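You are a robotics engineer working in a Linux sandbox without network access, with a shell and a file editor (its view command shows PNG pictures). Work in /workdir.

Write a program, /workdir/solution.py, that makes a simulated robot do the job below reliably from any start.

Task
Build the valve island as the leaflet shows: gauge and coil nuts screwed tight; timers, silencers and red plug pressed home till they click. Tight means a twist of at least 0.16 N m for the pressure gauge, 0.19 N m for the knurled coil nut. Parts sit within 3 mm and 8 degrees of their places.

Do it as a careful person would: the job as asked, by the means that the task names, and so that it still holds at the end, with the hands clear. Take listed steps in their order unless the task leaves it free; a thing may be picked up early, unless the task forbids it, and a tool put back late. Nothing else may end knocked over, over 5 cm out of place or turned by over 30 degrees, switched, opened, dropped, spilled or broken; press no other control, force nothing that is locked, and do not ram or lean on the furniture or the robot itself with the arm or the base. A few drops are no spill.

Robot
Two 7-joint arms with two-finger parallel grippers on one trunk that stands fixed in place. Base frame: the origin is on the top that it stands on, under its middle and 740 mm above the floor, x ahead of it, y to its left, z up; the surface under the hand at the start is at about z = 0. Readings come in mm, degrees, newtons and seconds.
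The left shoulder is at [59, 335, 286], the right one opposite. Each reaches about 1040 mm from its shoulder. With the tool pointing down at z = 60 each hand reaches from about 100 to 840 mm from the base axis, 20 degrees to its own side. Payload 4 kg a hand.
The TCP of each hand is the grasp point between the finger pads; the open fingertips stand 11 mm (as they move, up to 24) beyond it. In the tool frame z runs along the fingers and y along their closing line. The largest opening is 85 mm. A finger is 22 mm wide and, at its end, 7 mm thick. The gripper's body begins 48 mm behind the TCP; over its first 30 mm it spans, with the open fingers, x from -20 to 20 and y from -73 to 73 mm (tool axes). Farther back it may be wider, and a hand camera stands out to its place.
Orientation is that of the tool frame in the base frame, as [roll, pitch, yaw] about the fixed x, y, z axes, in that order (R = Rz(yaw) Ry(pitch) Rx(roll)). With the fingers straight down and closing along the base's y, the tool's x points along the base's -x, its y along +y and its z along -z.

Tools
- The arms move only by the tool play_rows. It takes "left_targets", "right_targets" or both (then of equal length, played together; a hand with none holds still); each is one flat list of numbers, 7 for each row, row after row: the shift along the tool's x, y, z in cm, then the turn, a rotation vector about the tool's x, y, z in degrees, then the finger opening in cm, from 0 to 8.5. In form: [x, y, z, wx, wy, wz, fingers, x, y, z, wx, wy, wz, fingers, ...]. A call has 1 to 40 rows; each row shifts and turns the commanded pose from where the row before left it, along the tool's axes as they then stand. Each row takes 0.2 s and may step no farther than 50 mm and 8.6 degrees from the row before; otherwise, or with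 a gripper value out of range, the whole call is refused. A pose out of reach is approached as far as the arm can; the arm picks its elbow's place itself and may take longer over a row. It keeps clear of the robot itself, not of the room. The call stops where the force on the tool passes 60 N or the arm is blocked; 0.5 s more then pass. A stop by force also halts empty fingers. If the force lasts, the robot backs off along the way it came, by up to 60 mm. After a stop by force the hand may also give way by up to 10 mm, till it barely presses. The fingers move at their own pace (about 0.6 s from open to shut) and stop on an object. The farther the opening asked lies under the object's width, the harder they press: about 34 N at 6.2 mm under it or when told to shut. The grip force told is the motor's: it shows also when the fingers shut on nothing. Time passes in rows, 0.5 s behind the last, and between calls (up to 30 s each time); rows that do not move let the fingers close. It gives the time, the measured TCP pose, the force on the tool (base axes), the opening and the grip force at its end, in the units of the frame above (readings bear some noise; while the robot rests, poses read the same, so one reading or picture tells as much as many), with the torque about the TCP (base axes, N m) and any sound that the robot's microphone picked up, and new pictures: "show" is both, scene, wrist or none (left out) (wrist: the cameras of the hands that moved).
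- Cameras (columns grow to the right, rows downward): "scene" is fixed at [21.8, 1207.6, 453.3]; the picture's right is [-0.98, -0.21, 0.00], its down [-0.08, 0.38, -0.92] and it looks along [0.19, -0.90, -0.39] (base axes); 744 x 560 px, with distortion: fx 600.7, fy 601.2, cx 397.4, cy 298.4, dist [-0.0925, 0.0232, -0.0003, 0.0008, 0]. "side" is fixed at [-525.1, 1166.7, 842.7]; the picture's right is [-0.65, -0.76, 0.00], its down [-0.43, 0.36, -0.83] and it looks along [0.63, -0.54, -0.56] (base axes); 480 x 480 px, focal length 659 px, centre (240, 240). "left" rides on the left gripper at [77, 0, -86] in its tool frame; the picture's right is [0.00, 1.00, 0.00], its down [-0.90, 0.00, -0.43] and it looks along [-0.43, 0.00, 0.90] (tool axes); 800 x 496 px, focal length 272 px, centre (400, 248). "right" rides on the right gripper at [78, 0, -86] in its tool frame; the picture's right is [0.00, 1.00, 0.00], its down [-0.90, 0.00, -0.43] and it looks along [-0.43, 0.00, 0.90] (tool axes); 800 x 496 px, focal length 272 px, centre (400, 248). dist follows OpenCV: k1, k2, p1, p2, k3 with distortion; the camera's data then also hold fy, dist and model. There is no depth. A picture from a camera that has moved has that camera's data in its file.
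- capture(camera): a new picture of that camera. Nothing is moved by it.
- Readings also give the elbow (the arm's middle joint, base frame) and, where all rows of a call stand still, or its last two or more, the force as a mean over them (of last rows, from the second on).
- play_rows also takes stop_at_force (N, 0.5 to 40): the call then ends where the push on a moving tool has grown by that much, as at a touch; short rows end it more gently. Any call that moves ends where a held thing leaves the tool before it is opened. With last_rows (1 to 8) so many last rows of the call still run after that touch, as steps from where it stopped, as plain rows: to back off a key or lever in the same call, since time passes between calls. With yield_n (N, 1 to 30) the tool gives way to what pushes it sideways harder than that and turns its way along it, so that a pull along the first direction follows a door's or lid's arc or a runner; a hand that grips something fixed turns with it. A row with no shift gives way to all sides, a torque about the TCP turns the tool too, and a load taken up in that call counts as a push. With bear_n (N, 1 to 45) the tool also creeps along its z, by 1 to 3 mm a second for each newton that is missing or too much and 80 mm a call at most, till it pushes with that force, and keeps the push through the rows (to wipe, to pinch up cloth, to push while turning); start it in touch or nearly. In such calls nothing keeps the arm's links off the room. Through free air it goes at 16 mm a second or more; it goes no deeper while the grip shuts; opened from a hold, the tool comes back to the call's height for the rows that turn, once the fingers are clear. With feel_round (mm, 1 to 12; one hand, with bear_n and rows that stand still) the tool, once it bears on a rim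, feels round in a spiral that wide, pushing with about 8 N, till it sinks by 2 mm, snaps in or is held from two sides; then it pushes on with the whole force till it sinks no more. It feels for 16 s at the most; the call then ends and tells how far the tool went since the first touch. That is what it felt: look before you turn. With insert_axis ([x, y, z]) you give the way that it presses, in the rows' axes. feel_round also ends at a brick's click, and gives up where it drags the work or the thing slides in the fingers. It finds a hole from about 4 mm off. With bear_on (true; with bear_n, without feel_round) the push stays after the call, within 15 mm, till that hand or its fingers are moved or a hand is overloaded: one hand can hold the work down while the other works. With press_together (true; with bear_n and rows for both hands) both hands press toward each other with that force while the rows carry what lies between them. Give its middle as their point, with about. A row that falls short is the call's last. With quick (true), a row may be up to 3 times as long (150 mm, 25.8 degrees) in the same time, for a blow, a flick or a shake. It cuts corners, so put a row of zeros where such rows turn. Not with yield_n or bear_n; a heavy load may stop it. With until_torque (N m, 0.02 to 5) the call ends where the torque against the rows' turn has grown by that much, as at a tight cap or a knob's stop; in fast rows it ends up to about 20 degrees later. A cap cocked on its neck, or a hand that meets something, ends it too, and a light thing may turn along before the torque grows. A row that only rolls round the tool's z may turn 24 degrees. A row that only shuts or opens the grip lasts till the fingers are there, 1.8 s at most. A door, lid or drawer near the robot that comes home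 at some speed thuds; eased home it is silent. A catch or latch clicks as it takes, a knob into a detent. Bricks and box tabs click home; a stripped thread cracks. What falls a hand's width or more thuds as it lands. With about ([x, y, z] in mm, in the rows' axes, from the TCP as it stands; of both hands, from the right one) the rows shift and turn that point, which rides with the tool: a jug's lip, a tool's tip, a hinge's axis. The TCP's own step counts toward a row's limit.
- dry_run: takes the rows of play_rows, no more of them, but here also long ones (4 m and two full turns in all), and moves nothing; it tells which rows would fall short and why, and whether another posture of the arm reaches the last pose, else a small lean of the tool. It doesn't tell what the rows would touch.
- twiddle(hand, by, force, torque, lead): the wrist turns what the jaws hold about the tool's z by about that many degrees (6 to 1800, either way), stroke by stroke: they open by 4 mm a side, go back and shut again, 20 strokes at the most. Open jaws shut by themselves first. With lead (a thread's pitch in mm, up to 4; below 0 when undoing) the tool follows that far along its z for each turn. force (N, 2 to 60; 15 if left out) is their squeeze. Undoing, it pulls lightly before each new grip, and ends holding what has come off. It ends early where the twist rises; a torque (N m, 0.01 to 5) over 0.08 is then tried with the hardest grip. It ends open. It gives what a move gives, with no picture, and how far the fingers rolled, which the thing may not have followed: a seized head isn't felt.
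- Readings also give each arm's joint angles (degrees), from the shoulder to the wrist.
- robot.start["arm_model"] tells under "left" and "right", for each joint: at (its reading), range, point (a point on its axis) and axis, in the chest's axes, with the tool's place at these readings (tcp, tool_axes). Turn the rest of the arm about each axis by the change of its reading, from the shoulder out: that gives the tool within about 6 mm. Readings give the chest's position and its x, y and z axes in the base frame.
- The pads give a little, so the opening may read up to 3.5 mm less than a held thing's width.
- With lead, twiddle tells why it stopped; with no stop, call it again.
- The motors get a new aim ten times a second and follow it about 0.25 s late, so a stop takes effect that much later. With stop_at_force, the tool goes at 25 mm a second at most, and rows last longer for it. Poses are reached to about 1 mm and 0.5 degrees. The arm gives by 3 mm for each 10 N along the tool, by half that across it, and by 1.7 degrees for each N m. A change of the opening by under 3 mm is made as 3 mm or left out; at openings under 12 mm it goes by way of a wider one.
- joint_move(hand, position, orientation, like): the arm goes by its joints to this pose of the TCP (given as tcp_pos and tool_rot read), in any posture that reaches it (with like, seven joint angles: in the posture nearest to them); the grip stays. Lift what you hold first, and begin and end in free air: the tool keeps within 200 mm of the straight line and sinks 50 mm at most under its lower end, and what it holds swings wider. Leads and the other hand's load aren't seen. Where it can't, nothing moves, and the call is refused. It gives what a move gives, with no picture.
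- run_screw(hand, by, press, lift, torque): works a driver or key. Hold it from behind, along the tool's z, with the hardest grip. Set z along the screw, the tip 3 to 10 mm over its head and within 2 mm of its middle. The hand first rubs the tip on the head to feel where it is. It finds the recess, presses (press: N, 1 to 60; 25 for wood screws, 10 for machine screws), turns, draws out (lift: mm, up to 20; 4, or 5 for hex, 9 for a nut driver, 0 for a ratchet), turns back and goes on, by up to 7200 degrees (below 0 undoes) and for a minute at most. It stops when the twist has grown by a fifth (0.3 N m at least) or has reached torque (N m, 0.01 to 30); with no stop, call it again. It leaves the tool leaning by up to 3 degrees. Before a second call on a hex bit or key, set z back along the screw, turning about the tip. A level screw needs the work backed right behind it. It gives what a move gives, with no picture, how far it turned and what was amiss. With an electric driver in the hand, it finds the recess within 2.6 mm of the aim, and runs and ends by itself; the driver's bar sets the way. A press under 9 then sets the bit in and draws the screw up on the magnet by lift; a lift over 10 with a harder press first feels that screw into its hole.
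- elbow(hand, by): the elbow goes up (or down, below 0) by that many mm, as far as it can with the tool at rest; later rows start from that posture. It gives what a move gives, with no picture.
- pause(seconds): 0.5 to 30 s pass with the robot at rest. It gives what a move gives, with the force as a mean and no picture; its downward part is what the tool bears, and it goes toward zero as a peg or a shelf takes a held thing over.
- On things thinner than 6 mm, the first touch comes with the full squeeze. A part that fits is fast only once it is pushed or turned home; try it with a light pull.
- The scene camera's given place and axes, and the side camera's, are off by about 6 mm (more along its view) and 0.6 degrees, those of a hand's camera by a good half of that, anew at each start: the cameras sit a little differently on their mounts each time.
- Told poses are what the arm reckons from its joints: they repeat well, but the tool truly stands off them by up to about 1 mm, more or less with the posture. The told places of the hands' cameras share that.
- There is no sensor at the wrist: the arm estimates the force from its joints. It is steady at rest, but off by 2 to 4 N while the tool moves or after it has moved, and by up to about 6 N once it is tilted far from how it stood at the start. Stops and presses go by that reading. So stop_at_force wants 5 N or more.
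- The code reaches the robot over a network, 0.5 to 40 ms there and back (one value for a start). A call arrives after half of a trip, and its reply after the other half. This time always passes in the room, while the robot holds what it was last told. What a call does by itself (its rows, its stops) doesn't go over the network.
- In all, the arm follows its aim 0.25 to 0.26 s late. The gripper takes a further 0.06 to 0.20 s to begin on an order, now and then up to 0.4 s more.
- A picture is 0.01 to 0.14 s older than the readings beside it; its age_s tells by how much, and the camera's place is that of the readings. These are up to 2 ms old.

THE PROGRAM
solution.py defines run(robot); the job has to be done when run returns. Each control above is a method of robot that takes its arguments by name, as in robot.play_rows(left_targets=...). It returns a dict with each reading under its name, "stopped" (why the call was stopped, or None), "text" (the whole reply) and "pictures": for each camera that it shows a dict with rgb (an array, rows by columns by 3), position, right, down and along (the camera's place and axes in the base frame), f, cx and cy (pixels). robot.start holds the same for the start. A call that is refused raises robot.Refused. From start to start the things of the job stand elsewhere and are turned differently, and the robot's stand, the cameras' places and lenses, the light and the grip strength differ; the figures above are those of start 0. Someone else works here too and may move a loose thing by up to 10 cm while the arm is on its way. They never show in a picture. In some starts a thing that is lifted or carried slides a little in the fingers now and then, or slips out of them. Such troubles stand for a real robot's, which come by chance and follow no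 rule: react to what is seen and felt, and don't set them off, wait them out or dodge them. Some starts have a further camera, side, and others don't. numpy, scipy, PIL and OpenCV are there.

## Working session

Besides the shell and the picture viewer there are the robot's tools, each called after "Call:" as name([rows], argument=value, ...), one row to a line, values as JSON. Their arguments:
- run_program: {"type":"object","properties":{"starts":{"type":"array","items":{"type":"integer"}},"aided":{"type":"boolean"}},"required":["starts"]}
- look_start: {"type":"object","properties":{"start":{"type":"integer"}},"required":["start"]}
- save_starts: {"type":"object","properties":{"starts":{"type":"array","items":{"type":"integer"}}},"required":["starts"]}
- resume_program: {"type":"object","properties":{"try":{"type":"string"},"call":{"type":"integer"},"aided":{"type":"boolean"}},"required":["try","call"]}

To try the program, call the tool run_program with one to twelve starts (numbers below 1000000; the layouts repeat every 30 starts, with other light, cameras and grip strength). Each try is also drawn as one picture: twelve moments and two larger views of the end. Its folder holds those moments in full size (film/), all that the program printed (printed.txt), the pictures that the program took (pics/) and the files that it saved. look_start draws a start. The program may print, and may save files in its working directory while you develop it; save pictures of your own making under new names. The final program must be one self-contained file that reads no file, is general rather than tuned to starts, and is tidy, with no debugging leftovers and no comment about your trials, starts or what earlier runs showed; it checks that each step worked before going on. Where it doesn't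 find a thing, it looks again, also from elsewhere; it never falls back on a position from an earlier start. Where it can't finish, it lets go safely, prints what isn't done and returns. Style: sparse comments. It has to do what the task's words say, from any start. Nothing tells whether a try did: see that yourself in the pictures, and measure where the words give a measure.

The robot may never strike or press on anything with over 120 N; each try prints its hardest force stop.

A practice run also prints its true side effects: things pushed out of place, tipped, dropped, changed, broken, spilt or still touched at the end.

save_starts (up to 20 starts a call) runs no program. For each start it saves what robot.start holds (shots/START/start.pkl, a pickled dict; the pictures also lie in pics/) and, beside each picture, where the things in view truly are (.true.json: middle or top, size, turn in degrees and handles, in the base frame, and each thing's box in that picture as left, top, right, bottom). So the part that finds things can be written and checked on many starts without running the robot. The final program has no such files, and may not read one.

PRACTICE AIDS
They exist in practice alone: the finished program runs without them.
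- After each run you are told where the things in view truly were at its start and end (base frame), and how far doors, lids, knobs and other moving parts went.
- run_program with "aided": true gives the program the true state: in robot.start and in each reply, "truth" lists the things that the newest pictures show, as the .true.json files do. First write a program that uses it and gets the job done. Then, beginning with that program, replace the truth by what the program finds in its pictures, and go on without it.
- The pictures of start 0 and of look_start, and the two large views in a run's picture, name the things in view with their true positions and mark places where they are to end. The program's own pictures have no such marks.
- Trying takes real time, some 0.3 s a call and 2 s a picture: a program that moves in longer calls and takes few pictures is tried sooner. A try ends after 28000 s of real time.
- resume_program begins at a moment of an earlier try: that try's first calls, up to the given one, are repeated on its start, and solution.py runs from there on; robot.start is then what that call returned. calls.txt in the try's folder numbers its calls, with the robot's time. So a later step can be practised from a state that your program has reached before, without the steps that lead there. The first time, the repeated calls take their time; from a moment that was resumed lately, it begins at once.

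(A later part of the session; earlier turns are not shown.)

Call:
run_program(starts=[1,4,8,12,13,17,28,0,7,14,21,27], aided=true)

```text
start 1: the program ran to its end; ended at 964 s after 425 calls; force stops 0; side effects: none; picture: runs/019_start1/film.png
truly, at the start (base frame, mm): black solenoid coil middle [109.0, 98.0, 18.0], turned 115.0 degrees; black solenoid coil middle [438.0, 30.0, 18.0], turned 177.0 degrees; black solenoid coil middle [449.0, 136.0, 18.0], turned -104.0 degrees; bronze silencer middle [176.0, 344.0, 8.0], turned -68.0 degrees; bronze silencer middle [148.0, 216.0, 8.0], turned 5.0 degrees; red blanking plug middle [336.0, 220.0, 7.0], turned -124.0 degrees; pressure gauge middle [281.0, 447.0, 20.0], turned 179.0 degrees; knurled coil nut middle [178.0, -87.0, 7.0], turned 107.0 degrees; yellow cycle timer middle [368.0, 150.0, 15.0], turned 57.0 degrees; knurled coil nut middle [325.0, 74.0, 7.0], turned 92.0 degrees; yellow cycle timer middle [212.0, 77.0, 15.0], turned -4.0 degrees; knurled coil nut middle [267.0, 30.0, 7.0], turned 166.0 degrees; yellow cycle timer middle [409.0, 296.0, 15.0], turned -26.0 degrees; brass thumb nut middle [392.0, -100.0, 7.0], turned 180.0 degrees; brass anvil middle [331.0, -115.0, 8.0], turned -90.0 degrees; blue riser middle [270.0, -132.0, 32.0], turned -90.0 degrees
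truly, at the end (base frame, mm): black solenoid coil middle [286.0, 215.0, 50.0], turned -90.0 degrees; black solenoid coil middle [286.0, 271.0, 50.0], turned -90.0 degrees; black solenoid coil middle [286.0, 159.0, 50.0], turned -90.0 degrees; bronze silencer middle [217.0, 142.0, 46.0], turned -63.0 degrees; bronze silencer middle [217.0, 288.0, 46.0], turned -112.0 degrees; red blanking plug middle [336.0, 220.0, 7.0], turned -124.0 degrees; pressure gauge middle [217.0, 195.0, 45.0], turned -107.0 degrees; knurled coil nut middle [302.0, 271.0, 75.0], turned -84.0 degrees; yellow cycle timer middle [270.0, 159.0, 67.0], turned 90.0 degrees; knurled coil nut middle [302.0, 159.0, 75.0], turned 32.0 degrees; yellow cycle timer middle [270.0, 271.0, 67.0], turned -91.0 degrees; knurled coil nut middle [302.0, 215.0, 75.0], turned -142.0 degrees; yellow cycle timer middle [270.0, 215.0, 67.0], turned 89.0 degrees; small green gauge cup middle [392.0, -546.0, 38.0], turned -90.0 degrees; clamp sleeve middle [314.0, -580.0, 30.0], turned -90.0 degrees; clamp sleeve middle [314.0, -635.0, 30.0], turned -90.0 degrees
Trying again: there is no way to take the red plug where it lies.
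Trying again: the right hand didn't get to its place.
Trying again: there is no way to take the red plug where it lies.
Trying again: there is no way to take the red plug where it lies.
Not done: 1 of 1, red plug.

start 4: the program ran to its end; ended at 1024 s after 440 calls; force stops 0; side effects: none; picture: runs/019_start4/film.png
truly, at the start (base frame, mm): black solenoid coil middle [357.0, 200.0, 18.0], turned -12.0 degrees; black solenoid coil middle [102.0, -21.0, 18.0], turned 67.0 degrees; black solenoid coil middle [114.0, 64.0, 18.0], turned 10.0 degrees; bronze silencer middle [416.0, 414.0, 8.0], turned 52.0 degrees; bronze silencer middle [225.0, 431.0, 8.0], turned 180.0 degrees; red blanking plug middle [350.0, 119.0, 7.0], turned 22.0 degrees; pressure gauge middle [217.0, 347.0, 19.0], turned 75.0 degrees; knurled coil nut middle [298.0, 139.0, 7.0], turned 36.0 degrees; yellow cycle timer middle [271.0, 9.0, 15.0], turned -121.0 degrees; knurled coil nut middle [351.0, -20.0, 7.0], turned 102.0 degrees; yellow cycle timer middle [203.0, 40.0, 15.0], turned -174.0 degrees; knurled coil nut middle [289.0, 291.0, 7.0], turned 91.0 degrees; yellow cycle timer middle [98.0, 229.0, 15.0], turned 24.0 degrees; leaflet middle [564.0, 215.0, 133.0], turned -90.0 degrees; brass thumb nut middle [342.0, -100.0, 7.0], turned 180.0 degrees; brass anvil middle [281.0, -115.0, 8.0], turned -90.0 degrees
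truly, at the end (base frame, mm): black solenoid coil middle [236.0, 271.0, 50.0], turned -89.0 degrees; black solenoid coil middle [236.0, 215.0, 50.0], turned -90.0 degrees; black solenoid coil middle [236.0, 159.0, 50.0], turned -90.0 degrees; bronze silencer middle [167.0, 142.0, 46.0], turned -90.0 degrees; bronze silencer middle [167.0, 288.0, 46.0], turned 134.0 degrees; red blanking plug middle [167.0, 245.0, 37.0], turned -95.0 degrees; pressure gauge middle [167.0, 195.0, 45.0], turned 96.0 degrees; knurled coil nut middle [252.0, 271.0, 75.0], turned 20.0 degrees; yellow cycle timer middle [220.0, 270.0, 67.0], turned -90.0 degrees; knurled coil nut middle [252.0, 215.0, 75.0], turned 72.0 degrees; yellow cycle timer middle [220.0, 159.0, 67.0], turned -90.0 degrees; knurled coil nut middle [252.0, 159.0, 75.0], turned 15.0 degrees; yellow cycle timer middle [220.0, 216.0, 67.0], turned -90.0 degrees; small green gauge cup middle [342.0, -546.0, 38.0], turned -90.0 degrees; clamp sleeve middle [264.0, -580.0, 30.0], turned -90.0 degrees; leaflet middle [564.0, -390.0, 133.0], turned -90.0 degrees
Trying again: the right hand didn't get to its place.
Trying again: the silencer isn't where it was seen.

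start 8: the program ran to its end; ended at 898 s after 423 calls; force stops 0; side effects: none; picture: runs/019_start8/film.png
truly, at the start (base frame, mm): black solenoid coil middle [442.0, 266.0, 18.0], turned 85.0 degrees; black solenoid coil middle [474.0, -77.0, 18.0], turned -177.0 degrees; black solenoid coil middle [449.0, 85.0, 18.0], turned -136.0 degrees; bronze silencer middle [178.0, 397.0, 8.0], turned -139.0 degrees; bronze silencer middle [344.0, 183.0, 8.0], turned -107.0 degrees; red blanking plug middle [467.0, 374.0, 7.0], turned 164.0 degrees; pressure gauge middle [130.0, 264.0, 19.0], turned 170.0 degrees; knurled coil nut middle [130.0, 185.0, 7.0], turned -62.0 degrees; yellow cycle timer middle [113.0, -52.0, 15.0], turned -37.0 degrees; knurled coil nut middle [372.0, -30.0, 7.0], turned -158.0 degrees; yellow cycle timer middle [245.0, -22.0, 15.0], turned 6.0 degrees; knurled coil nut middle [402.0, 154.0, 7.0], turned -59.0 degrees; yellow cycle timer middle [97.0, 127.0, 15.0], turned 5.0 degrees; brass thumb nut middle [392.0, -150.0, 7.0], turned 180.0 degrees; leaflet middle [614.0, 165.0, 133.0], turned -90.0 degrees; brass anvil middle [331.0, -165.0, 8.0], turned -90.0 degrees
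truly, at the end (base frame, mm): black solenoid coil middle [286.0, 109.0, 50.0], turned -90.0 degrees; black solenoid coil middle [286.0, 165.0, 50.0], turned -90.0 degrees; black solenoid coil middle [286.0, 221.0, 50.0], turned -90.0 degrees; bronze silencer middle [217.0, 238.0, 46.0], turned -147.0 degrees; bronze silencer middle [217.0, 92.0, 46.0], turned -163.0 degrees; red blanking plug middle [217.0, 195.0, 37.0], turned 169.0 degrees; pressure gauge middle [217.0, 145.0, 45.0], turned -113.0 degrees; knurled coil nut middle [302.0, 221.0, 75.0], turned -65.0 degrees; yellow cycle timer middle [270.0, 165.0, 67.0], turned -89.0 degrees; knurled coil nut middle [302.0, 165.0, 75.0], turned 142.0 degrees; yellow cycle timer middle [270.0, 109.0, 67.0], turned 90.0 degrees; knurled coil nut middle [302.0, 109.0, 75.0], turned -70.0 degrees; yellow cycle timer middle [270.0, 221.0, 67.0], turned -90.0 degrees; small green gauge cup middle [392.0, -596.0, 38.0], turned -90.0 degrees; clamp sleeve middle [314.0, -630.0, 30.0], turned -90.0 degrees; grey console deck middle [393.0, -440.0, 5.0], turned -90.0 degrees
Trying again: the coil slipped out of the fingers.

start 12: the program ran to its end; ended at 988 s after 478 calls; force stops 0; side effects: none; picture: runs/019_start12/film.png
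truly, at the start (base frame, mm): black solenoid coil middle [33.0, 604.0, 18.0], turned -74.0 degrees; black solenoid coil middle [350.0, 488.0, 18.0], turned -75.0 degrees; black solenoid coil middle [48.0, 488.0, 18.0], turned -149.0 degrees; bronze silencer middle [184.0, 395.0, 8.0], turned 140.0 degrees; bronze silencer middle [420.0, 470.0, 8.0], turned 79.0 degrees; red blanking plug middle [129.0, 669.0, 7.0], turned -108.0 degrees; pressure gauge middle [371.0, 602.0, 19.0], turned 89.0 degrees; knurled coil nut middle [348.0, 367.0, 7.0], turned 144.0 degrees; yellow cycle timer middle [227.0, 331.0, 15.0], turned -99.0 degrees; knurled coil nut middle [149.0, 328.0, 7.0], turned -101.0 degrees; yellow cycle timer middle [410.0, 362.0, 15.0], turned -74.0 degrees; knurled coil nut middle [5.0, 240.0, 7.0], turned 106.0 degrees; yellow cycle timer middle [399.0, 554.0, 15.0], turned 31.0 degrees; large red gauge cup middle [342.0, 66.0, 38.0], turned -90.0 degrees; datum ball middle [342.0, 138.0, 22.0], turned 180.0 degrees; brass anvil middle [281.0, 115.0, 8.0], turned -90.0 degrees
truly, at the end (base frame, mm): black solenoid coil middle [236.0, 459.0, 50.0], turned -90.0 degrees; black solenoid coil middle [236.0, 571.0, 50.0], turned -91.0 degrees; black solenoid coil middle [237.0, 515.0, 50.0], turned -90.0 degrees; bronze silencer middle [167.0, 442.0, 46.0], turned -50.0 degrees; bronze silencer middle [167.0, 588.0, 46.0], turned -130.0 degrees; red blanking plug middle [167.0, 545.0, 37.0], turned 154.0 degrees; pressure gauge middle [167.0, 495.0, 45.0], turned 134.0 degrees; knurled coil nut middle [252.0, 459.0, 75.0], turned -171.0 degrees; yellow cycle timer middle [220.0, 459.0, 67.0], turned -90.0 degrees; knurled coil nut middle [252.0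, 571.0, 75.0], turned -11.0 degrees; yellow cycle timer middle [221.0, 515.0, 67.0], turned -90.0 degrees; knurled coil nut middle [252.0, 515.0, 75.0], turned -150.0 degrees; yellow cycle timer middle [220.0, 571.0, 67.0], turned 90.0 degrees; clamp sleeve middle [264.0, -335.0, 30.0], turned -90.0 degrees; leaflet middle [403.0, -775.0, 133.0], turned -90.0 degrees; blue clamp finger middle [342.0, -329.0, 5.0], turned -90.0 degrees
Trying again: the right hand didn't get to its place.
Trying again: the silencer isn't between the fingers.

start 13: the program ran to its end; ended at 921 s after 361 calls; force stops 0; side effects: none; picture: runs/019_start13/film.png
truly, at the start (base frame, mm): black solenoid coil middle [393.0, 192.0, 18.0], turned 11.0 degrees; black solenoid coil middle [241.0, -12.0, 18.0], turned -147.0 degrees; black solenoid coil middle [408.0, 390.0, 18.0], turned 28.0 degrees; bronze silencer middle [169.0, 340.0, 8.0], turned -41.0 degrees; bronze silencer middle [138.0, 302.0, 8.0], turned 86.0 degrees; red blanking plug middle [174.0, 94.0, 7.0], turned 175.0 degrees; pressure gauge middle [119.0, 119.0, 19.0], turned -48.0 degrees; knurled coil nut middle [84.0, 200.0, 7.0], turned 93.0 degrees; yellow cycle timer middle [288.0, 112.0, 15.0], turned 63.0 degrees; knurled coil nut middle [398.0, 111.0, 7.0], turned -55.0 degrees; yellow cycle timer middle [395.0, 5.0, 15.0], turned 67.0 degrees; knurled coil nut middle [287.0, 252.0, 7.0], turned 156.0 degrees; yellow cycle timer middle [57.0, 90.0, 15.0], turned -80.0 degrees; brass thumb nut middle [342.0, -100.0, 7.0], turned 180.0 degrees; leaflet middle [564.0, 215.0, 133.0], turned -90.0 degrees; brass anvil middle [281.0, -115.0, 8.0], turned -90.0 degrees
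truly, at the end (base frame, mm): black solenoid coil middle [236.0, 271.0, 50.0], turned -90.0 degrees; black solenoid coil middle [236.0, 159.0, 50.0], turned -90.0 degrees; black solenoid coil middle [236.0, 215.0, 50.0], turned -90.0 degrees; bronze silencer middle [169.0, 340.0, 8.0], turned -41.0 degrees; bronze silencer middle [167.0, 142.0, 46.0], turned -175.0 degrees; red blanking plug middle [174.0, 94.0, 7.0], turned 175.0 degrees; pressure gauge middle [167.0, 195.0, 45.0], turned -42.0 degrees; knurled coil nut middle [252.0, 271.0, 75.0], turned 68.0 degrees; yellow cycle timer middle [220.0, 271.0, 67.0], turned 90.0 degrees; knurled coil nut middle [252.0, 159.0, 75.0], turned -53.0 degrees; yellow cycle timer middle [220.0, 159.0, 67.0], turned 90.0 degrees; knurled coil nut middle [252.0, 215.0, 75.0], turned 89.0 degrees; yellow cycle timer middle [220.0, 215.0, 67.0], turned 90.0 degrees; small green gauge cup middle [342.0, -546.0, 38.0], turned -90.0 degrees; clamp sleeve middle [264.0, -580.0, 30.0], turned -90.0 degrees; leaflet middle [564.0, -390.0, 133.0], turned -90.0 degrees
Trying again: the silencer isn't between the fingers.
Trying again: the right hand didn't get to its place.
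Trying again: the right hand didn't get to its place.
Trying again: the right hand didn't get to its place.
Not done: 1 of 2, silencer.
Not done: 1 of 1, red plug.

start 17: the program ran to its end; ended at 1109 s after 516 calls; force stops 0; side effects: none; picture: runs/019_start17/film.png
truly, at the start (base frame, mm): black solenoid coil middle [311.0, 306.0, 18.0], turned 9.0 degrees; black solenoid coil middle [402.0, 218.0, 18.0], turned -101.0 degrees; black solenoid coil middle [246.0, 15.0, 18.0], turned 126.0 degrees; bronze silencer middle [117.0, 138.0, 8.0], turned -157.0 degrees; bronze silencer middle [124.0, 440.0, 8.0], turned 177.0 degrees; red blanking plug middle [279.0, 435.0, 7.0], turned 100.0 degrees; pressure gauge middle [175.0, 446.0, 20.0], turned 180.0 degrees; knurled coil nut middle [407.0, 11.0, 7.0], turned -25.0 degrees; yellow cycle timer middle [292.0, 136.0, 15.0], turned 132.0 degrees; knurled coil nut middle [281.0, -65.0, 7.0], turned -81.0 degrees; yellow cycle timer middle [236.0, 328.0, 15.0], turned -1.0 degrees; knurled coil nut middle [288.0, 200.0, 7.0], turned 139.0 degrees; yellow cycle timer middle [193.0, -48.0, 15.0], turned 15.0 degrees; brass thumb nut middle [342.0, -100.0, 7.0], turned 180.0 degrees; brass anvil middle [281.0, -115.0, 8.0], turned -90.0 degrees; datum ball middle [342.0, -162.0, 22.0], turned 180.0 degrees
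truly, at the end (base frame, mm): black solenoid coil middle [236.0, 215.0, 50.0], turned -90.0 degrees; black solenoid coil middle [236.0, 271.0, 50.0], turned -91.0 degrees; black solenoid coil middle [236.0, 159.0, 50.0], turned -90.0 degrees; bronze silencer middle [167.0, 142.0, 46.0], turned -150.0 degrees; bronze silencer middle [167.0, 288.0, 46.0], turned 113.0 degrees; red blanking plug middle [167.0, 245.0, 37.0], turned 175.0 degrees; pressure gauge middle [167.0, 195.0, 45.0], turned -94.0 degrees; knurled coil nut middle [252.0, 215.0, 75.0], turned 21.0 degrees; yellow cycle timer middle [220.0, 215.0, 67.0], turned 90.0 degrees; knurled coil nut middle [252.0, 159.0, 75.0], turned -66.0 degrees; yellow cycle timer middle [220.0, 272.0, 67.0], turned 90.0 degrees; knurled coil nut middle [252.0, 271.0, 75.0], turned -18.0 degrees; yellow cycle timer middle [220.0, 159.0, 67.0], turned 89.0 degrees; small green gauge cup middle [342.0, -546.0, 38.0], turned -90.0 degrees; clamp sleeve middle [264.0, -580.0, 30.0], turned -90.0 degrees; leaflet middle [564.0, -390.0, 133.0], turned -90.0 degrees
Trying again: the coil nut didn't stay on its seat.
Trying again: the silencer slipped out of the fingers.

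start 28: the program ran to its end; ended at 1112 s after 495 calls; force stops 0; side effects: none; picture: runs/019_start28/film.png
truly, at the start (base frame, mm): black solenoid coil middle [114.0, 235.0, 18.0], turned -48.0 degrees; black solenoid coil middle [349.0, 262.0, 18.0], turned 165.0 degrees; black solenoid coil middle [360.0, 443.0, 18.0], turned 108.0 degrees; bronze silencer middle [287.0, 458.0, 8.0], turned -74.0 degrees; bronze silencer middle [241.0, 435.0, 8.0], turned -22.0 degrees; red blanking plug middle [423.0, 245.0, 7.0], turned 12.0 degrees; pressure gauge middle [301.0, 341.0, 20.0], turned 1.0 degrees; knurled coil nut middle [97.0, 63.0, 7.0], turned 14.0 degrees; yellow cycle timer middle [357.0, 114.0, 15.0], turned -169.0 degrees; knurled coil nut middle [136.0, 110.0, 7.0], turned 76.0 degrees; yellow cycle timer middle [416.0, 109.0, 15.0], turned -4.0 degrees; knurled coil nut middle [338.0, 178.0, 7.0], turned -46.0 degrees; yellow cycle timer middle [214.0, 13.0, 15.0], turned -5.0 degrees; leaflet middle [559.0, 231.0, 133.0], turned -89.0 degrees; brass thumb nut middle [342.0, -100.0, 7.0], turned 180.0 degrees; brass anvil middle [281.0, -115.0, 8.0], turned -90.0 degrees
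truly, at the end (base frame, mm): black solenoid coil middle [236.0, 159.0, 50.0], turned -90.0 degrees; black solenoid coil middle [236.0, 271.0, 50.0], turned -90.0 degrees; black solenoid coil middle [236.0, 215.0, 50.0], turned -90.0 degrees; bronze silencer middle [167.0, 142.0, 46.0], turned -55.0 degrees; bronze silencer middle [167.0, 288.0, 46.0], turned 37.0 degrees; red blanking plug middle [167.0, 245.0, 37.0], turned 31.0 degrees; pressure gauge middle [167.0, 195.0, 45.0], turned -73.0 degrees; knurled coil nut middle [252.0, 159.0, 75.0], turned -74.0 degrees; yellow cycle timer middle [220.0, 159.0, 67.0], turned -90.0 degrees; knurled coil nut middle [252.0, 271.0, 75.0], turned 152.0 degrees; yellow cycle timer middle [220.0, 271.0, 67.0], turned 90.0 degrees; knurled coil nut middle [252.0, 215.0, 75.0], turned 35.0 degrees; yellow cycle timer middle [220.0, 215.0, 67.0], turned 90.0 degrees; small green gauge cup middle [342.0, -546.0, 38.0], turned -90.0 degrees; clamp sleeve middle [264.0, -580.0, 30.0], turned -90.0 degrees; leaflet middle [564.0, -390.0, 133.0], turned -90.0 degrees
Trying again: the coil doesn't find its way in.
Trying again: the red plug isn't between the fingers.

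start 0: the program ran to its end; ended at 905 s after 470 calls; force stops 0; side effects: none; picture: runs/019_start0/film.png
truly, at the start (base frame, mm): black solenoid coil middle [286.0, 396.0, 18.0], turned 81.0 degrees; black solenoid coil middle [414.0, 314.0, 18.0], turned -114.0 degrees; black solenoid coil middle [310.0, 575.0, 18.0], turned -142.0 degrees; bronze silencer middle [127.0, 680.0, 8.0], turned -115.0 degrees; bronze silencer middle [428.0, 603.0, 8.0], turned -15.0 degrees; red blanking plug middle [415.0, 504.0, 7.0], turned 17.0 degrees; pressure gauge middle [376.0, 414.0, 19.0], turned -180.0 degrees; knurled coil nut middle [316.0, 297.0, 7.0], turned -61.0 degrees; yellow cycle timer middle [267.0, 261.0, 15.0], turned 171.0 degrees; knurled coil nut middle [437.0, 243.0, 7.0], turned 24.0 degrees; yellow cycle timer middle [136.0, 229.0, 15.0], turned 105.0 degrees; knurled coil nut middle [90.0, 527.0, 7.0], turned -128.0 degrees; yellow cycle timer middle [208.0, 340.0, 15.0], turned -44.0 degrees; large red gauge cup middle [342.0, 66.0, 38.0], turned -90.0 degrees; datum ball middle [342.0, 138.0, 22.0], turned 180.0 degrees; leaflet middle [564.0, -90.0, 133.0], turned -90.0 degrees
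truly, at the end (base frame, mm): black solenoid coil middle [236.0, 459.0, 50.0], turned -91.0 degrees; black solenoid coil middle [237.0, 515.0, 50.0], turned -89.0 degrees; black solenoid coil middle [236.0, 571.0, 50.0], turned -90.0 degrees; bronze silencer middle [167.0, 442.0, 46.0], turned -145.0 degrees; bronze silencer middle [167.0, 588.0, 46.0], turned 134.0 degrees; red blanking plug middle [167.0, 545.0, 37.0], turned -168.0 degrees; pressure gauge middle [167.0, 495.0, 45.0], turned 23.0 degrees; knurled coil nut middle [252.0, 571.0, 75.0], turned -71.0 degrees; yellow cycle timer middle [221.0, 514.0, 67.0], turned -90.0 degrees; knurled coil nut middle [252.0, 515.0, 75.0], turned -153.0 degrees; yellow cycle timer middle [220.0, 459.0, 67.0], turned 90.0 degrees; knurled coil nut middle [252.0, 459.0, 75.0], turned 138.0 degrees; yellow cycle timer middle [220.0, 571.0, 67.0], turned -89.0 degrees; clamp sleeve middle [264.0, -335.0, 30.0], turned -90.0 degrees; leaflet middle [403.0, -775.0, 133.0], turned -90.0 degrees; blue clamp finger middle [342.0, -329.0, 5.0], turned -90.0 degrees
Trying again: the coil isn't where it was seen.

start 7: the program ran to its end; ended at 828 s after 379 calls; force stops 0; side effects: none; picture: runs/019_start7/film.png
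truly, at the start (base frame, mm): black solenoid coil middle [383.0, 604.0, 18.0], turned -27.0 degrees; black solenoid coil middle [197.0, 417.0, 18.0], turned -127.0 degrees; black solenoid coil middle [404.0, 437.0, 18.0], turned -105.0 degrees; bronze silencer middle [454.0, 577.0, 8.0], turned -129.0 degrees; bronze silencer middle [156.0, 788.0, 8.0], turned 24.0 degrees; red blanking plug middle [124.0, 602.0, 7.0], turned -121.0 degrees; pressure gauge middle [325.0, 691.0, 20.0], turned -1.0 degrees; knurled coil nut middle [161.0, 254.0, 7.0], turned 172.0 degrees; yellow cycle timer middle [298.0, 309.0, 15.0], turned 154.0 degrees; knurled coil nut middle [176.0, 596.0, 7.0], turned -68.0 degrees; yellow cycle timer middle [386.0, 506.0, 15.0], turned -162.0 degrees; knurled coil nut middle [23.0, 417.0, 7.0], turned -1.0 degrees; yellow cycle timer middle [301.0, 409.0, 15.0], turned 77.0 degrees; leaflet middle [594.0, 550.0, 133.0], turned -91.0 degrees; large red gauge cup middle [392.0, 116.0, 38.0], turned -90.0 degrees; grey console deck middle [393.0, -40.0, 5.0], turned -90.0 degrees
truly, at the end (base frame, mm): black solenoid coil middle [286.0, 621.0, 50.0], turned -90.0 degrees; black solenoid coil middle [286.0, 565.0, 50.0], turned -90.0 degrees; black solenoid coil middle [286.0, 509.0, 50.0], turned -90.0 degrees; bronze silencer middle [454.0, 577.0, 8.0], turned -129.0 degrees; bronze silencer middle [156.0, 788.0, 8.0], turned 24.0 degrees; red blanking plug middle [124.0, 602.0, 7.0], turned -121.0 degrees; pressure gauge middle [217.0, 545.0, 45.0], turned 90.0 degrees; knurled coil nut middle [161.0, 254.0, 7.0], turned 172.0 degrees; yellow cycle timer middle [298.0, 309.0, 15.0], turned 154.0 degrees; knurled coil nut middle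 [302.0, 509.0, 75.0], turned 147.0 degrees; yellow cycle timer middle [386.0, 506.0, 15.0], turned -162.0 degrees; knurled coil nut middle [302.0, 565.0, 75.0], turned 4.0 degrees; yellow cycle timer middle [301.0, 409.0, 15.0], turned 77.0 degrees; leaflet middle [453.0, -725.0, 133.0], turned -90.0 degrees; clamp sleeve middle [314.0, -285.0, 30.0], turned -90.0 degrees
Trying again: no coil nut is to be seen.
Trying again: no coil nut is to be seen.
Trying again: no coil nut is to be seen.
Trying again: no coil nut is to be seen.
Not done: 1 of 3, coil nut.
Not done: 3 of 3, timer.
Not done: 2 of 2, silencer.
Not done: 1 of 1, red plug.

start 14: the program ran to its end; ended at 879 s after 423 calls; force stops 0; side effects: none; picture: runs/019_start14/film.png
truly, at the start (base frame, mm): black solenoid coil middle [140.0, 694.0, 18.0], turned -138.0 degrees; black solenoid coil middle [413.0, 518.0, 18.0], turned 65.0 degrees; black solenoid coil middle [282.0, 356.0, 18.0], turned 2.0 degrees; bronze silencer middle [225.0, 798.0, 8.0], turned 175.0 degrees; bronze silencer middle [164.0, 551.0, 8.0], turned 159.0 degrees; red blanking plug middle [338.0, 624.0, 7.0], turned -146.0 degrees; pressure gauge middle [409.0, 692.0, 20.0], turned 180.0 degrees; knurled coil nut middle [358.0, 449.0, 7.0], turned -57.0 degrees; yellow cycle timer middle [194.0, 383.0, 15.0], turned 112.0 degrees; knurled coil nut middle [216.0, 287.0, 7.0], turned -119.0 degrees; yellow cycle timer middle [116.0, 462.0, 15.0], turned -155.0 degrees; knurled coil nut middle [267.0, 265.0, 7.0], turned 29.0 degrees; yellow cycle timer middle [477.0, 585.0, 15.0], turned 145.0 degrees; large red gauge cup middle [392.0, 116.0, 38.0], turned -90.0 degrees; grey console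 deck middle [393.0, -40.0, 5.0], turned -90.0 degrees; blue riser middle [270.0, 160.0, 32.0], turned -90.0 degrees
truly, at the end (base frame, mm): black solenoid coil middle [286.0, 621.0, 50.0], turned -91.0 degrees; black solenoid coil middle [287.0, 509.0, 50.0], turned -91.0 degrees; black solenoid coil middle [286.0, 565.0, 50.0], turned -90.0 degrees; bronze silencer middle [217.0, 492.0, 46.0], turned -67.0 degrees; bronze silencer middle [217.0, 638.0, 46.0], turned 134.0 degrees; red blanking plug middle [217.0, 595.0, 37.0], turned 145.0 degrees; pressure gauge middle [217.0, 545.0, 45.0], turned -114.0 degrees; knurled coil nut middle [302.0, 565.0, 75.0], turned -54.0 degrees; yellow cycle timer middle [271.0, 509.0, 67.0], turned 90.0 degrees; knurled coil nut middle [302.0, 621.0, 75.0], turned -62.0 degrees; yellow cycle timer middle [270.0, 621.0, 67.0], turned -89.0 degrees; knurled coil nut middle [302.0, 509.0, 75.0], turned 89.0 degrees; yellow cycle timer middle [270.0, 565.0, 67.0], turned 90.0 degrees; leaflet middle [453.0, -725.0, 133.0], turned -90.0 degrees; clamp sleeve middle [314.0, -285.0, 30.0], turned -90.0 degrees
Trying again: the left hand didn't get to its place.
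Trying again: the coil nut didn't stay on its seat.

start 21: the program ran to its end; ended at 1023 s after 461 calls; force stops 0; side effects: none; picture: runs/019_start21/film.png
truly, at the start (base frame, mm): black solenoid coil middle [424.0, 648.0, 18.0], turned 151.0 degrees; black solenoid coil middle [52.0, 677.0, 18.0], turned 2.0 degrees; black solenoid coil middle [357.0, 536.0, 18.0], turned 141.0 degrees; bronze silencer middle [243.0, 812.0, 8.0], turned -21.0 degrees; bronze silencer middle [326.0, 405.0, 8.0], turned -3.0 degrees; red blanking plug middle [273.0, 678.0, 11.0], turned 13.0 degrees; pressure gauge middle [447.0, 563.0, 19.0], turned -110.0 degrees; knurled coil nut middle [200.0, 418.0, 7.0], turned -64.0 degrees; yellow cycle timer middle [97.0, 523.0, 15.0], turned 167.0 degrees; knurled coil nut middle [221.0, 302.0, 7.0], turned -91.0 degrees; yellow cycle timer middle [434.0, 450.0, 15.0], turned 46.0 degrees; knurled coil nut middle [282.0, 417.0, 7.0], turned -179.0 degrees; yellow cycle timer middle [426.0, 312.0, 15.0], turned 83.0 degrees; leaflet middle [598.0, 548.0, 133.0], turned -92.0 degrees; large red gauge cup middle [392.0, 116.0, 38.0], turned -90.0 degrees; leaflet middle [614.0, -40.0, 133.0], turned -90.0 degrees
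truly, at the end (base frame, mm): black solenoid coil middle [286.0, 621.0, 50.0], turned -90.0 degrees; black solenoid coil middle [286.0, 509.0, 50.0], turned -91.0 degrees; black solenoid coil middle [286.0, 565.0, 50.0], turned -89.0 degrees; bronze silencer middle [217.0, 492.0, 46.0], turned -65.0 degrees; bronze silencer middle [217.0, 638.0, 46.0], turned 151.0 degrees; red blanking plug middle [217.0, 595.0, 37.0], turned 175.0 degrees; pressure gauge middle [217.0, 545.0, 45.0], turned -47.0 degrees; knurled coil nut middle [302.0, 565.0, 75.0], turned 27.0 degrees; yellow cycle timer middle [270.0, 565.0, 67.0], turned -90.0 degrees; knurled coil nut middle [302.0, 509.0, 75.0], turned -57.0 degrees; yellow cycle timer middle [270.0, 510.0, 67.0], turned 90.0 degrees; knurled coil nut middle [302.0, 621.0, 75.0], turned -131.0 degrees; yellow cycle timer middle [270.0, 621.0, 67.0], turned 90.0 degrees; leaflet middle [454.0, -725.0, 133.0], turned -90.0 degrees; clamp sleeve middle [314.0, -285.0, 30.0], turned -90.0 degrees
Trying again: the coil nut didn't stay on its seat.

start 27: the program ran to its end; ended at 1057 s after 497 calls; force stops 0; side effects: none; picture: runs/019_start27/film.png
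truly, at the start (base frame, mm): black solenoid coil middle [299.0, 658.0, 18.0], turned 54.0 degrees; black solenoid coil middle [96.0, 445.0, 18.0], turned 43.0 degrees; black solenoid coil middle [-39.0, 397.0, 18.0], turned -46.0 degrees; bronze silencer middle [309.0, 554.0, 8.0], turned 36.0 degrees; bronze silencer middle [28.0, 736.0, 8.0], turned -71.0 degrees; red blanking plug middle [117.0, 776.0, 7.0], turned -15.0 degrees; pressure gauge middle [41.0, 600.0, 19.0], turned -92.0 degrees; knurled coil nut middle [187.0, 354.0, 7.0], turned -109.0 degrees; yellow cycle timer middle [350.0, 466.0, 15.0], turned -180.0 degrees; knurled coil nut middle [260.0, 349.0, 7.0], turned -52.0 degrees; yellow cycle timer middle [319.0, 342.0, 15.0], turned -35.0 degrees; knurled coil nut middle [191.0, 288.0, 7.0], turned 148.0 degrees; yellow cycle timer middle [369.0, 636.0, 15.0], turned 95.0 degrees; leaflet middle [514.0, 565.0, 133.0], turned -90.0 degrees; leaflet middle [514.0, -40.0, 133.0], turned -90.0 degrees; large red gauge cup middle [292.0, 116.0, 38.0], turned -90.0 degrees
truly, at the end (base frame, mm): black solenoid coil middle [186.0, 621.0, 50.0], turned -89.0 degrees; black solenoid coil middle [186.0, 509.0, 50.0], turned -91.0 degrees; black solenoid coil middle [187.0, 565.0, 50.0], turned -91.0 degrees; bronze silencer middle [309.0, 554.0, 8.0], turned 36.0 degrees; bronze silencer middle [28.0, 736.0, 8.0], turned -71.0 degrees; red blanking plug middle [117.0, 776.0, 7.0], turned -15.0 degrees; pressure gauge middle [117.0, 545.0, 45.0], turned -141.0 degrees; knurled coil nut middle [202.0, 621.0, 75.0], turned -87.0 degrees; yellow cycle timer middle [169.0, 511.0, 75.0], turned -95.0 degrees; knurled coil nut middle [202.0, 509.0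, 75.0], turned 27.0 degrees; yellow cycle timer middle [170.0, 621.0, 67.0], turned 88.0 degrees; knurled coil nut middle [202.0, 565.0, 75.0], turned -130.0 degrees; yellow cycle timer middle [171.0, 565.0, 67.0], turned 90.0 degrees; leaflet middle [353.0, -725.0, 133.0], turned -90.0 degrees
Trying again: the pressure gauge isn't where it was seen.
Trying again: the timer didn't stay on its seat.
Trying again: no timer is to be seen.
Trying again: the timer didn't stay on its seat.
Not done: 1 of 3, timer.
Not done: 2 of 2, silencer.
Not done: 1 of 1, red plug.
```

```bash
cd /workdir && ls && grep -n '!!' runs/019_start*/log.txt | cut -c1-260
```

```text
build.py
exp1.py
exp2.py
exp3.py
exp4.py
exp5.py
exp6.py
exp7.py
exp8.py
lib0.py
lib1.py
lib2.py
lib_fit.py
m.png
pics
runs
shots
solution.py
src
start0
w
runs/019_start0/log.txt:342:!! Trying again: the coil isn't where it was seen.
runs/019_start1/log.txt:384:!! Trying again: there is no way to take the red plug where it lies.
runs/019_start1/log.txt:1142:!! Trying again: the right hand didn't get to its place.
runs/019_start1/log.txt:1199:!! Trying again: there is no way to take the red plug where it lies.
runs/019_start1/log.txt:1202:!! Trying again: there is no way to take the red plug where it lies.
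runs/019_start1/log.txt:1204:!! Not done: 1 of 1, red plug.
runs/019_start12/log.txt:645:!! Trying again: the right hand didn't get to its place.
runs/019_start12/log.txt:942:!! Trying again: the silencer isn't between the fingers.
runs/019_start13/log.txt:272:!! Trying again: the silencer isn't between the fingers.
runs/019_start13/log.txt:912:!! Trying again: the right hand didn't get to its place.
runs/019_start13/log.txt:919:!! Trying again: the right hand didn't get to its place.
runs/019_start13/log.txt:923:!! Trying again: the right hand didn't get to its place.
runs/019_start13/log.txt:925:!! Not done: 1 of 2, silencer.
runs/019_start13/log.txt:926:!! Not done: 1 of 1, red plug.
runs/019_start14/log.txt:335:!! Trying again: the left hand didn't get to its place.
runs/019_start14/log.txt:631:!! Trying again: the coil nut didn't stay on its seat.
runs/019_start17/log.txt:771:!! Trying again: the coil nut didn't stay on its seat.
runs/019_start17/log.txt:1162:!! Trying again: the silencer slipped out of the fingers.
runs/019_start21/log.txt:706:!! Trying again: the coil nut didn't stay on its seat.
runs/019_start27/log.txt:269:!! Trying again: the pressure gauge isn't where it was seen.
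runs/019_start27/log.txt:1108:!! Trying again: the timer didn't stay on its seat.
runs/019_start27/log.txt:1262:!! Trying again: no timer is to be seen.
runs/019_start27/log.txt:1448:!! Trying again: the timer didn't stay on its seat.
runs/019_start27/log.txt:1450:!! Not done: 1 of 3, timer.
runs/019_start27/log.txt:1451:!! Not done: 2 of 2, silencer.
runs/019_start27/log.txt:1452:!! Not done: 1 of 1, red plug.
runs/019_start28/log.txt:434:!! Trying again: the coil doesn't find its way in.
runs/019_start28/log.txt:1041:!! Trying again: the red plug isn't between the fingers.
runs/019_start4/log.txt:305:!! Trying again: the right hand didn't get to its place.
runs/019_start4/log.txt:851:!! Trying again: the silencer isn't where it was seen.
runs/019_start7/log.txt:1095:!! Trying again: no coil nut is to be seen.
runs/019_start7/log.txt:1255:!! Trying again: no coil nut is to be seen.
runs/019_start7/log.txt:1416:!! Trying again: no coil nut is to be seen.
runs/019_start7/log.txt:1576:!! Trying again: no coil nut is to be seen.
runs/019_start7/log.txt:1578:!! Not done: 1 of 3, coil nut.
runs/019_start7/log.txt:1579:!! Not done: 3 of 3, timer.
runs/019_start7/log.txt:1580:!! Not done: 2 of 2, silencer.
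runs/019_start7/log.txt:1581:!! Not done: 1 of 1, red plug.
runs/019_start8/log.txt:316:!! Trying again: the coil slipped out of the fingers.
```

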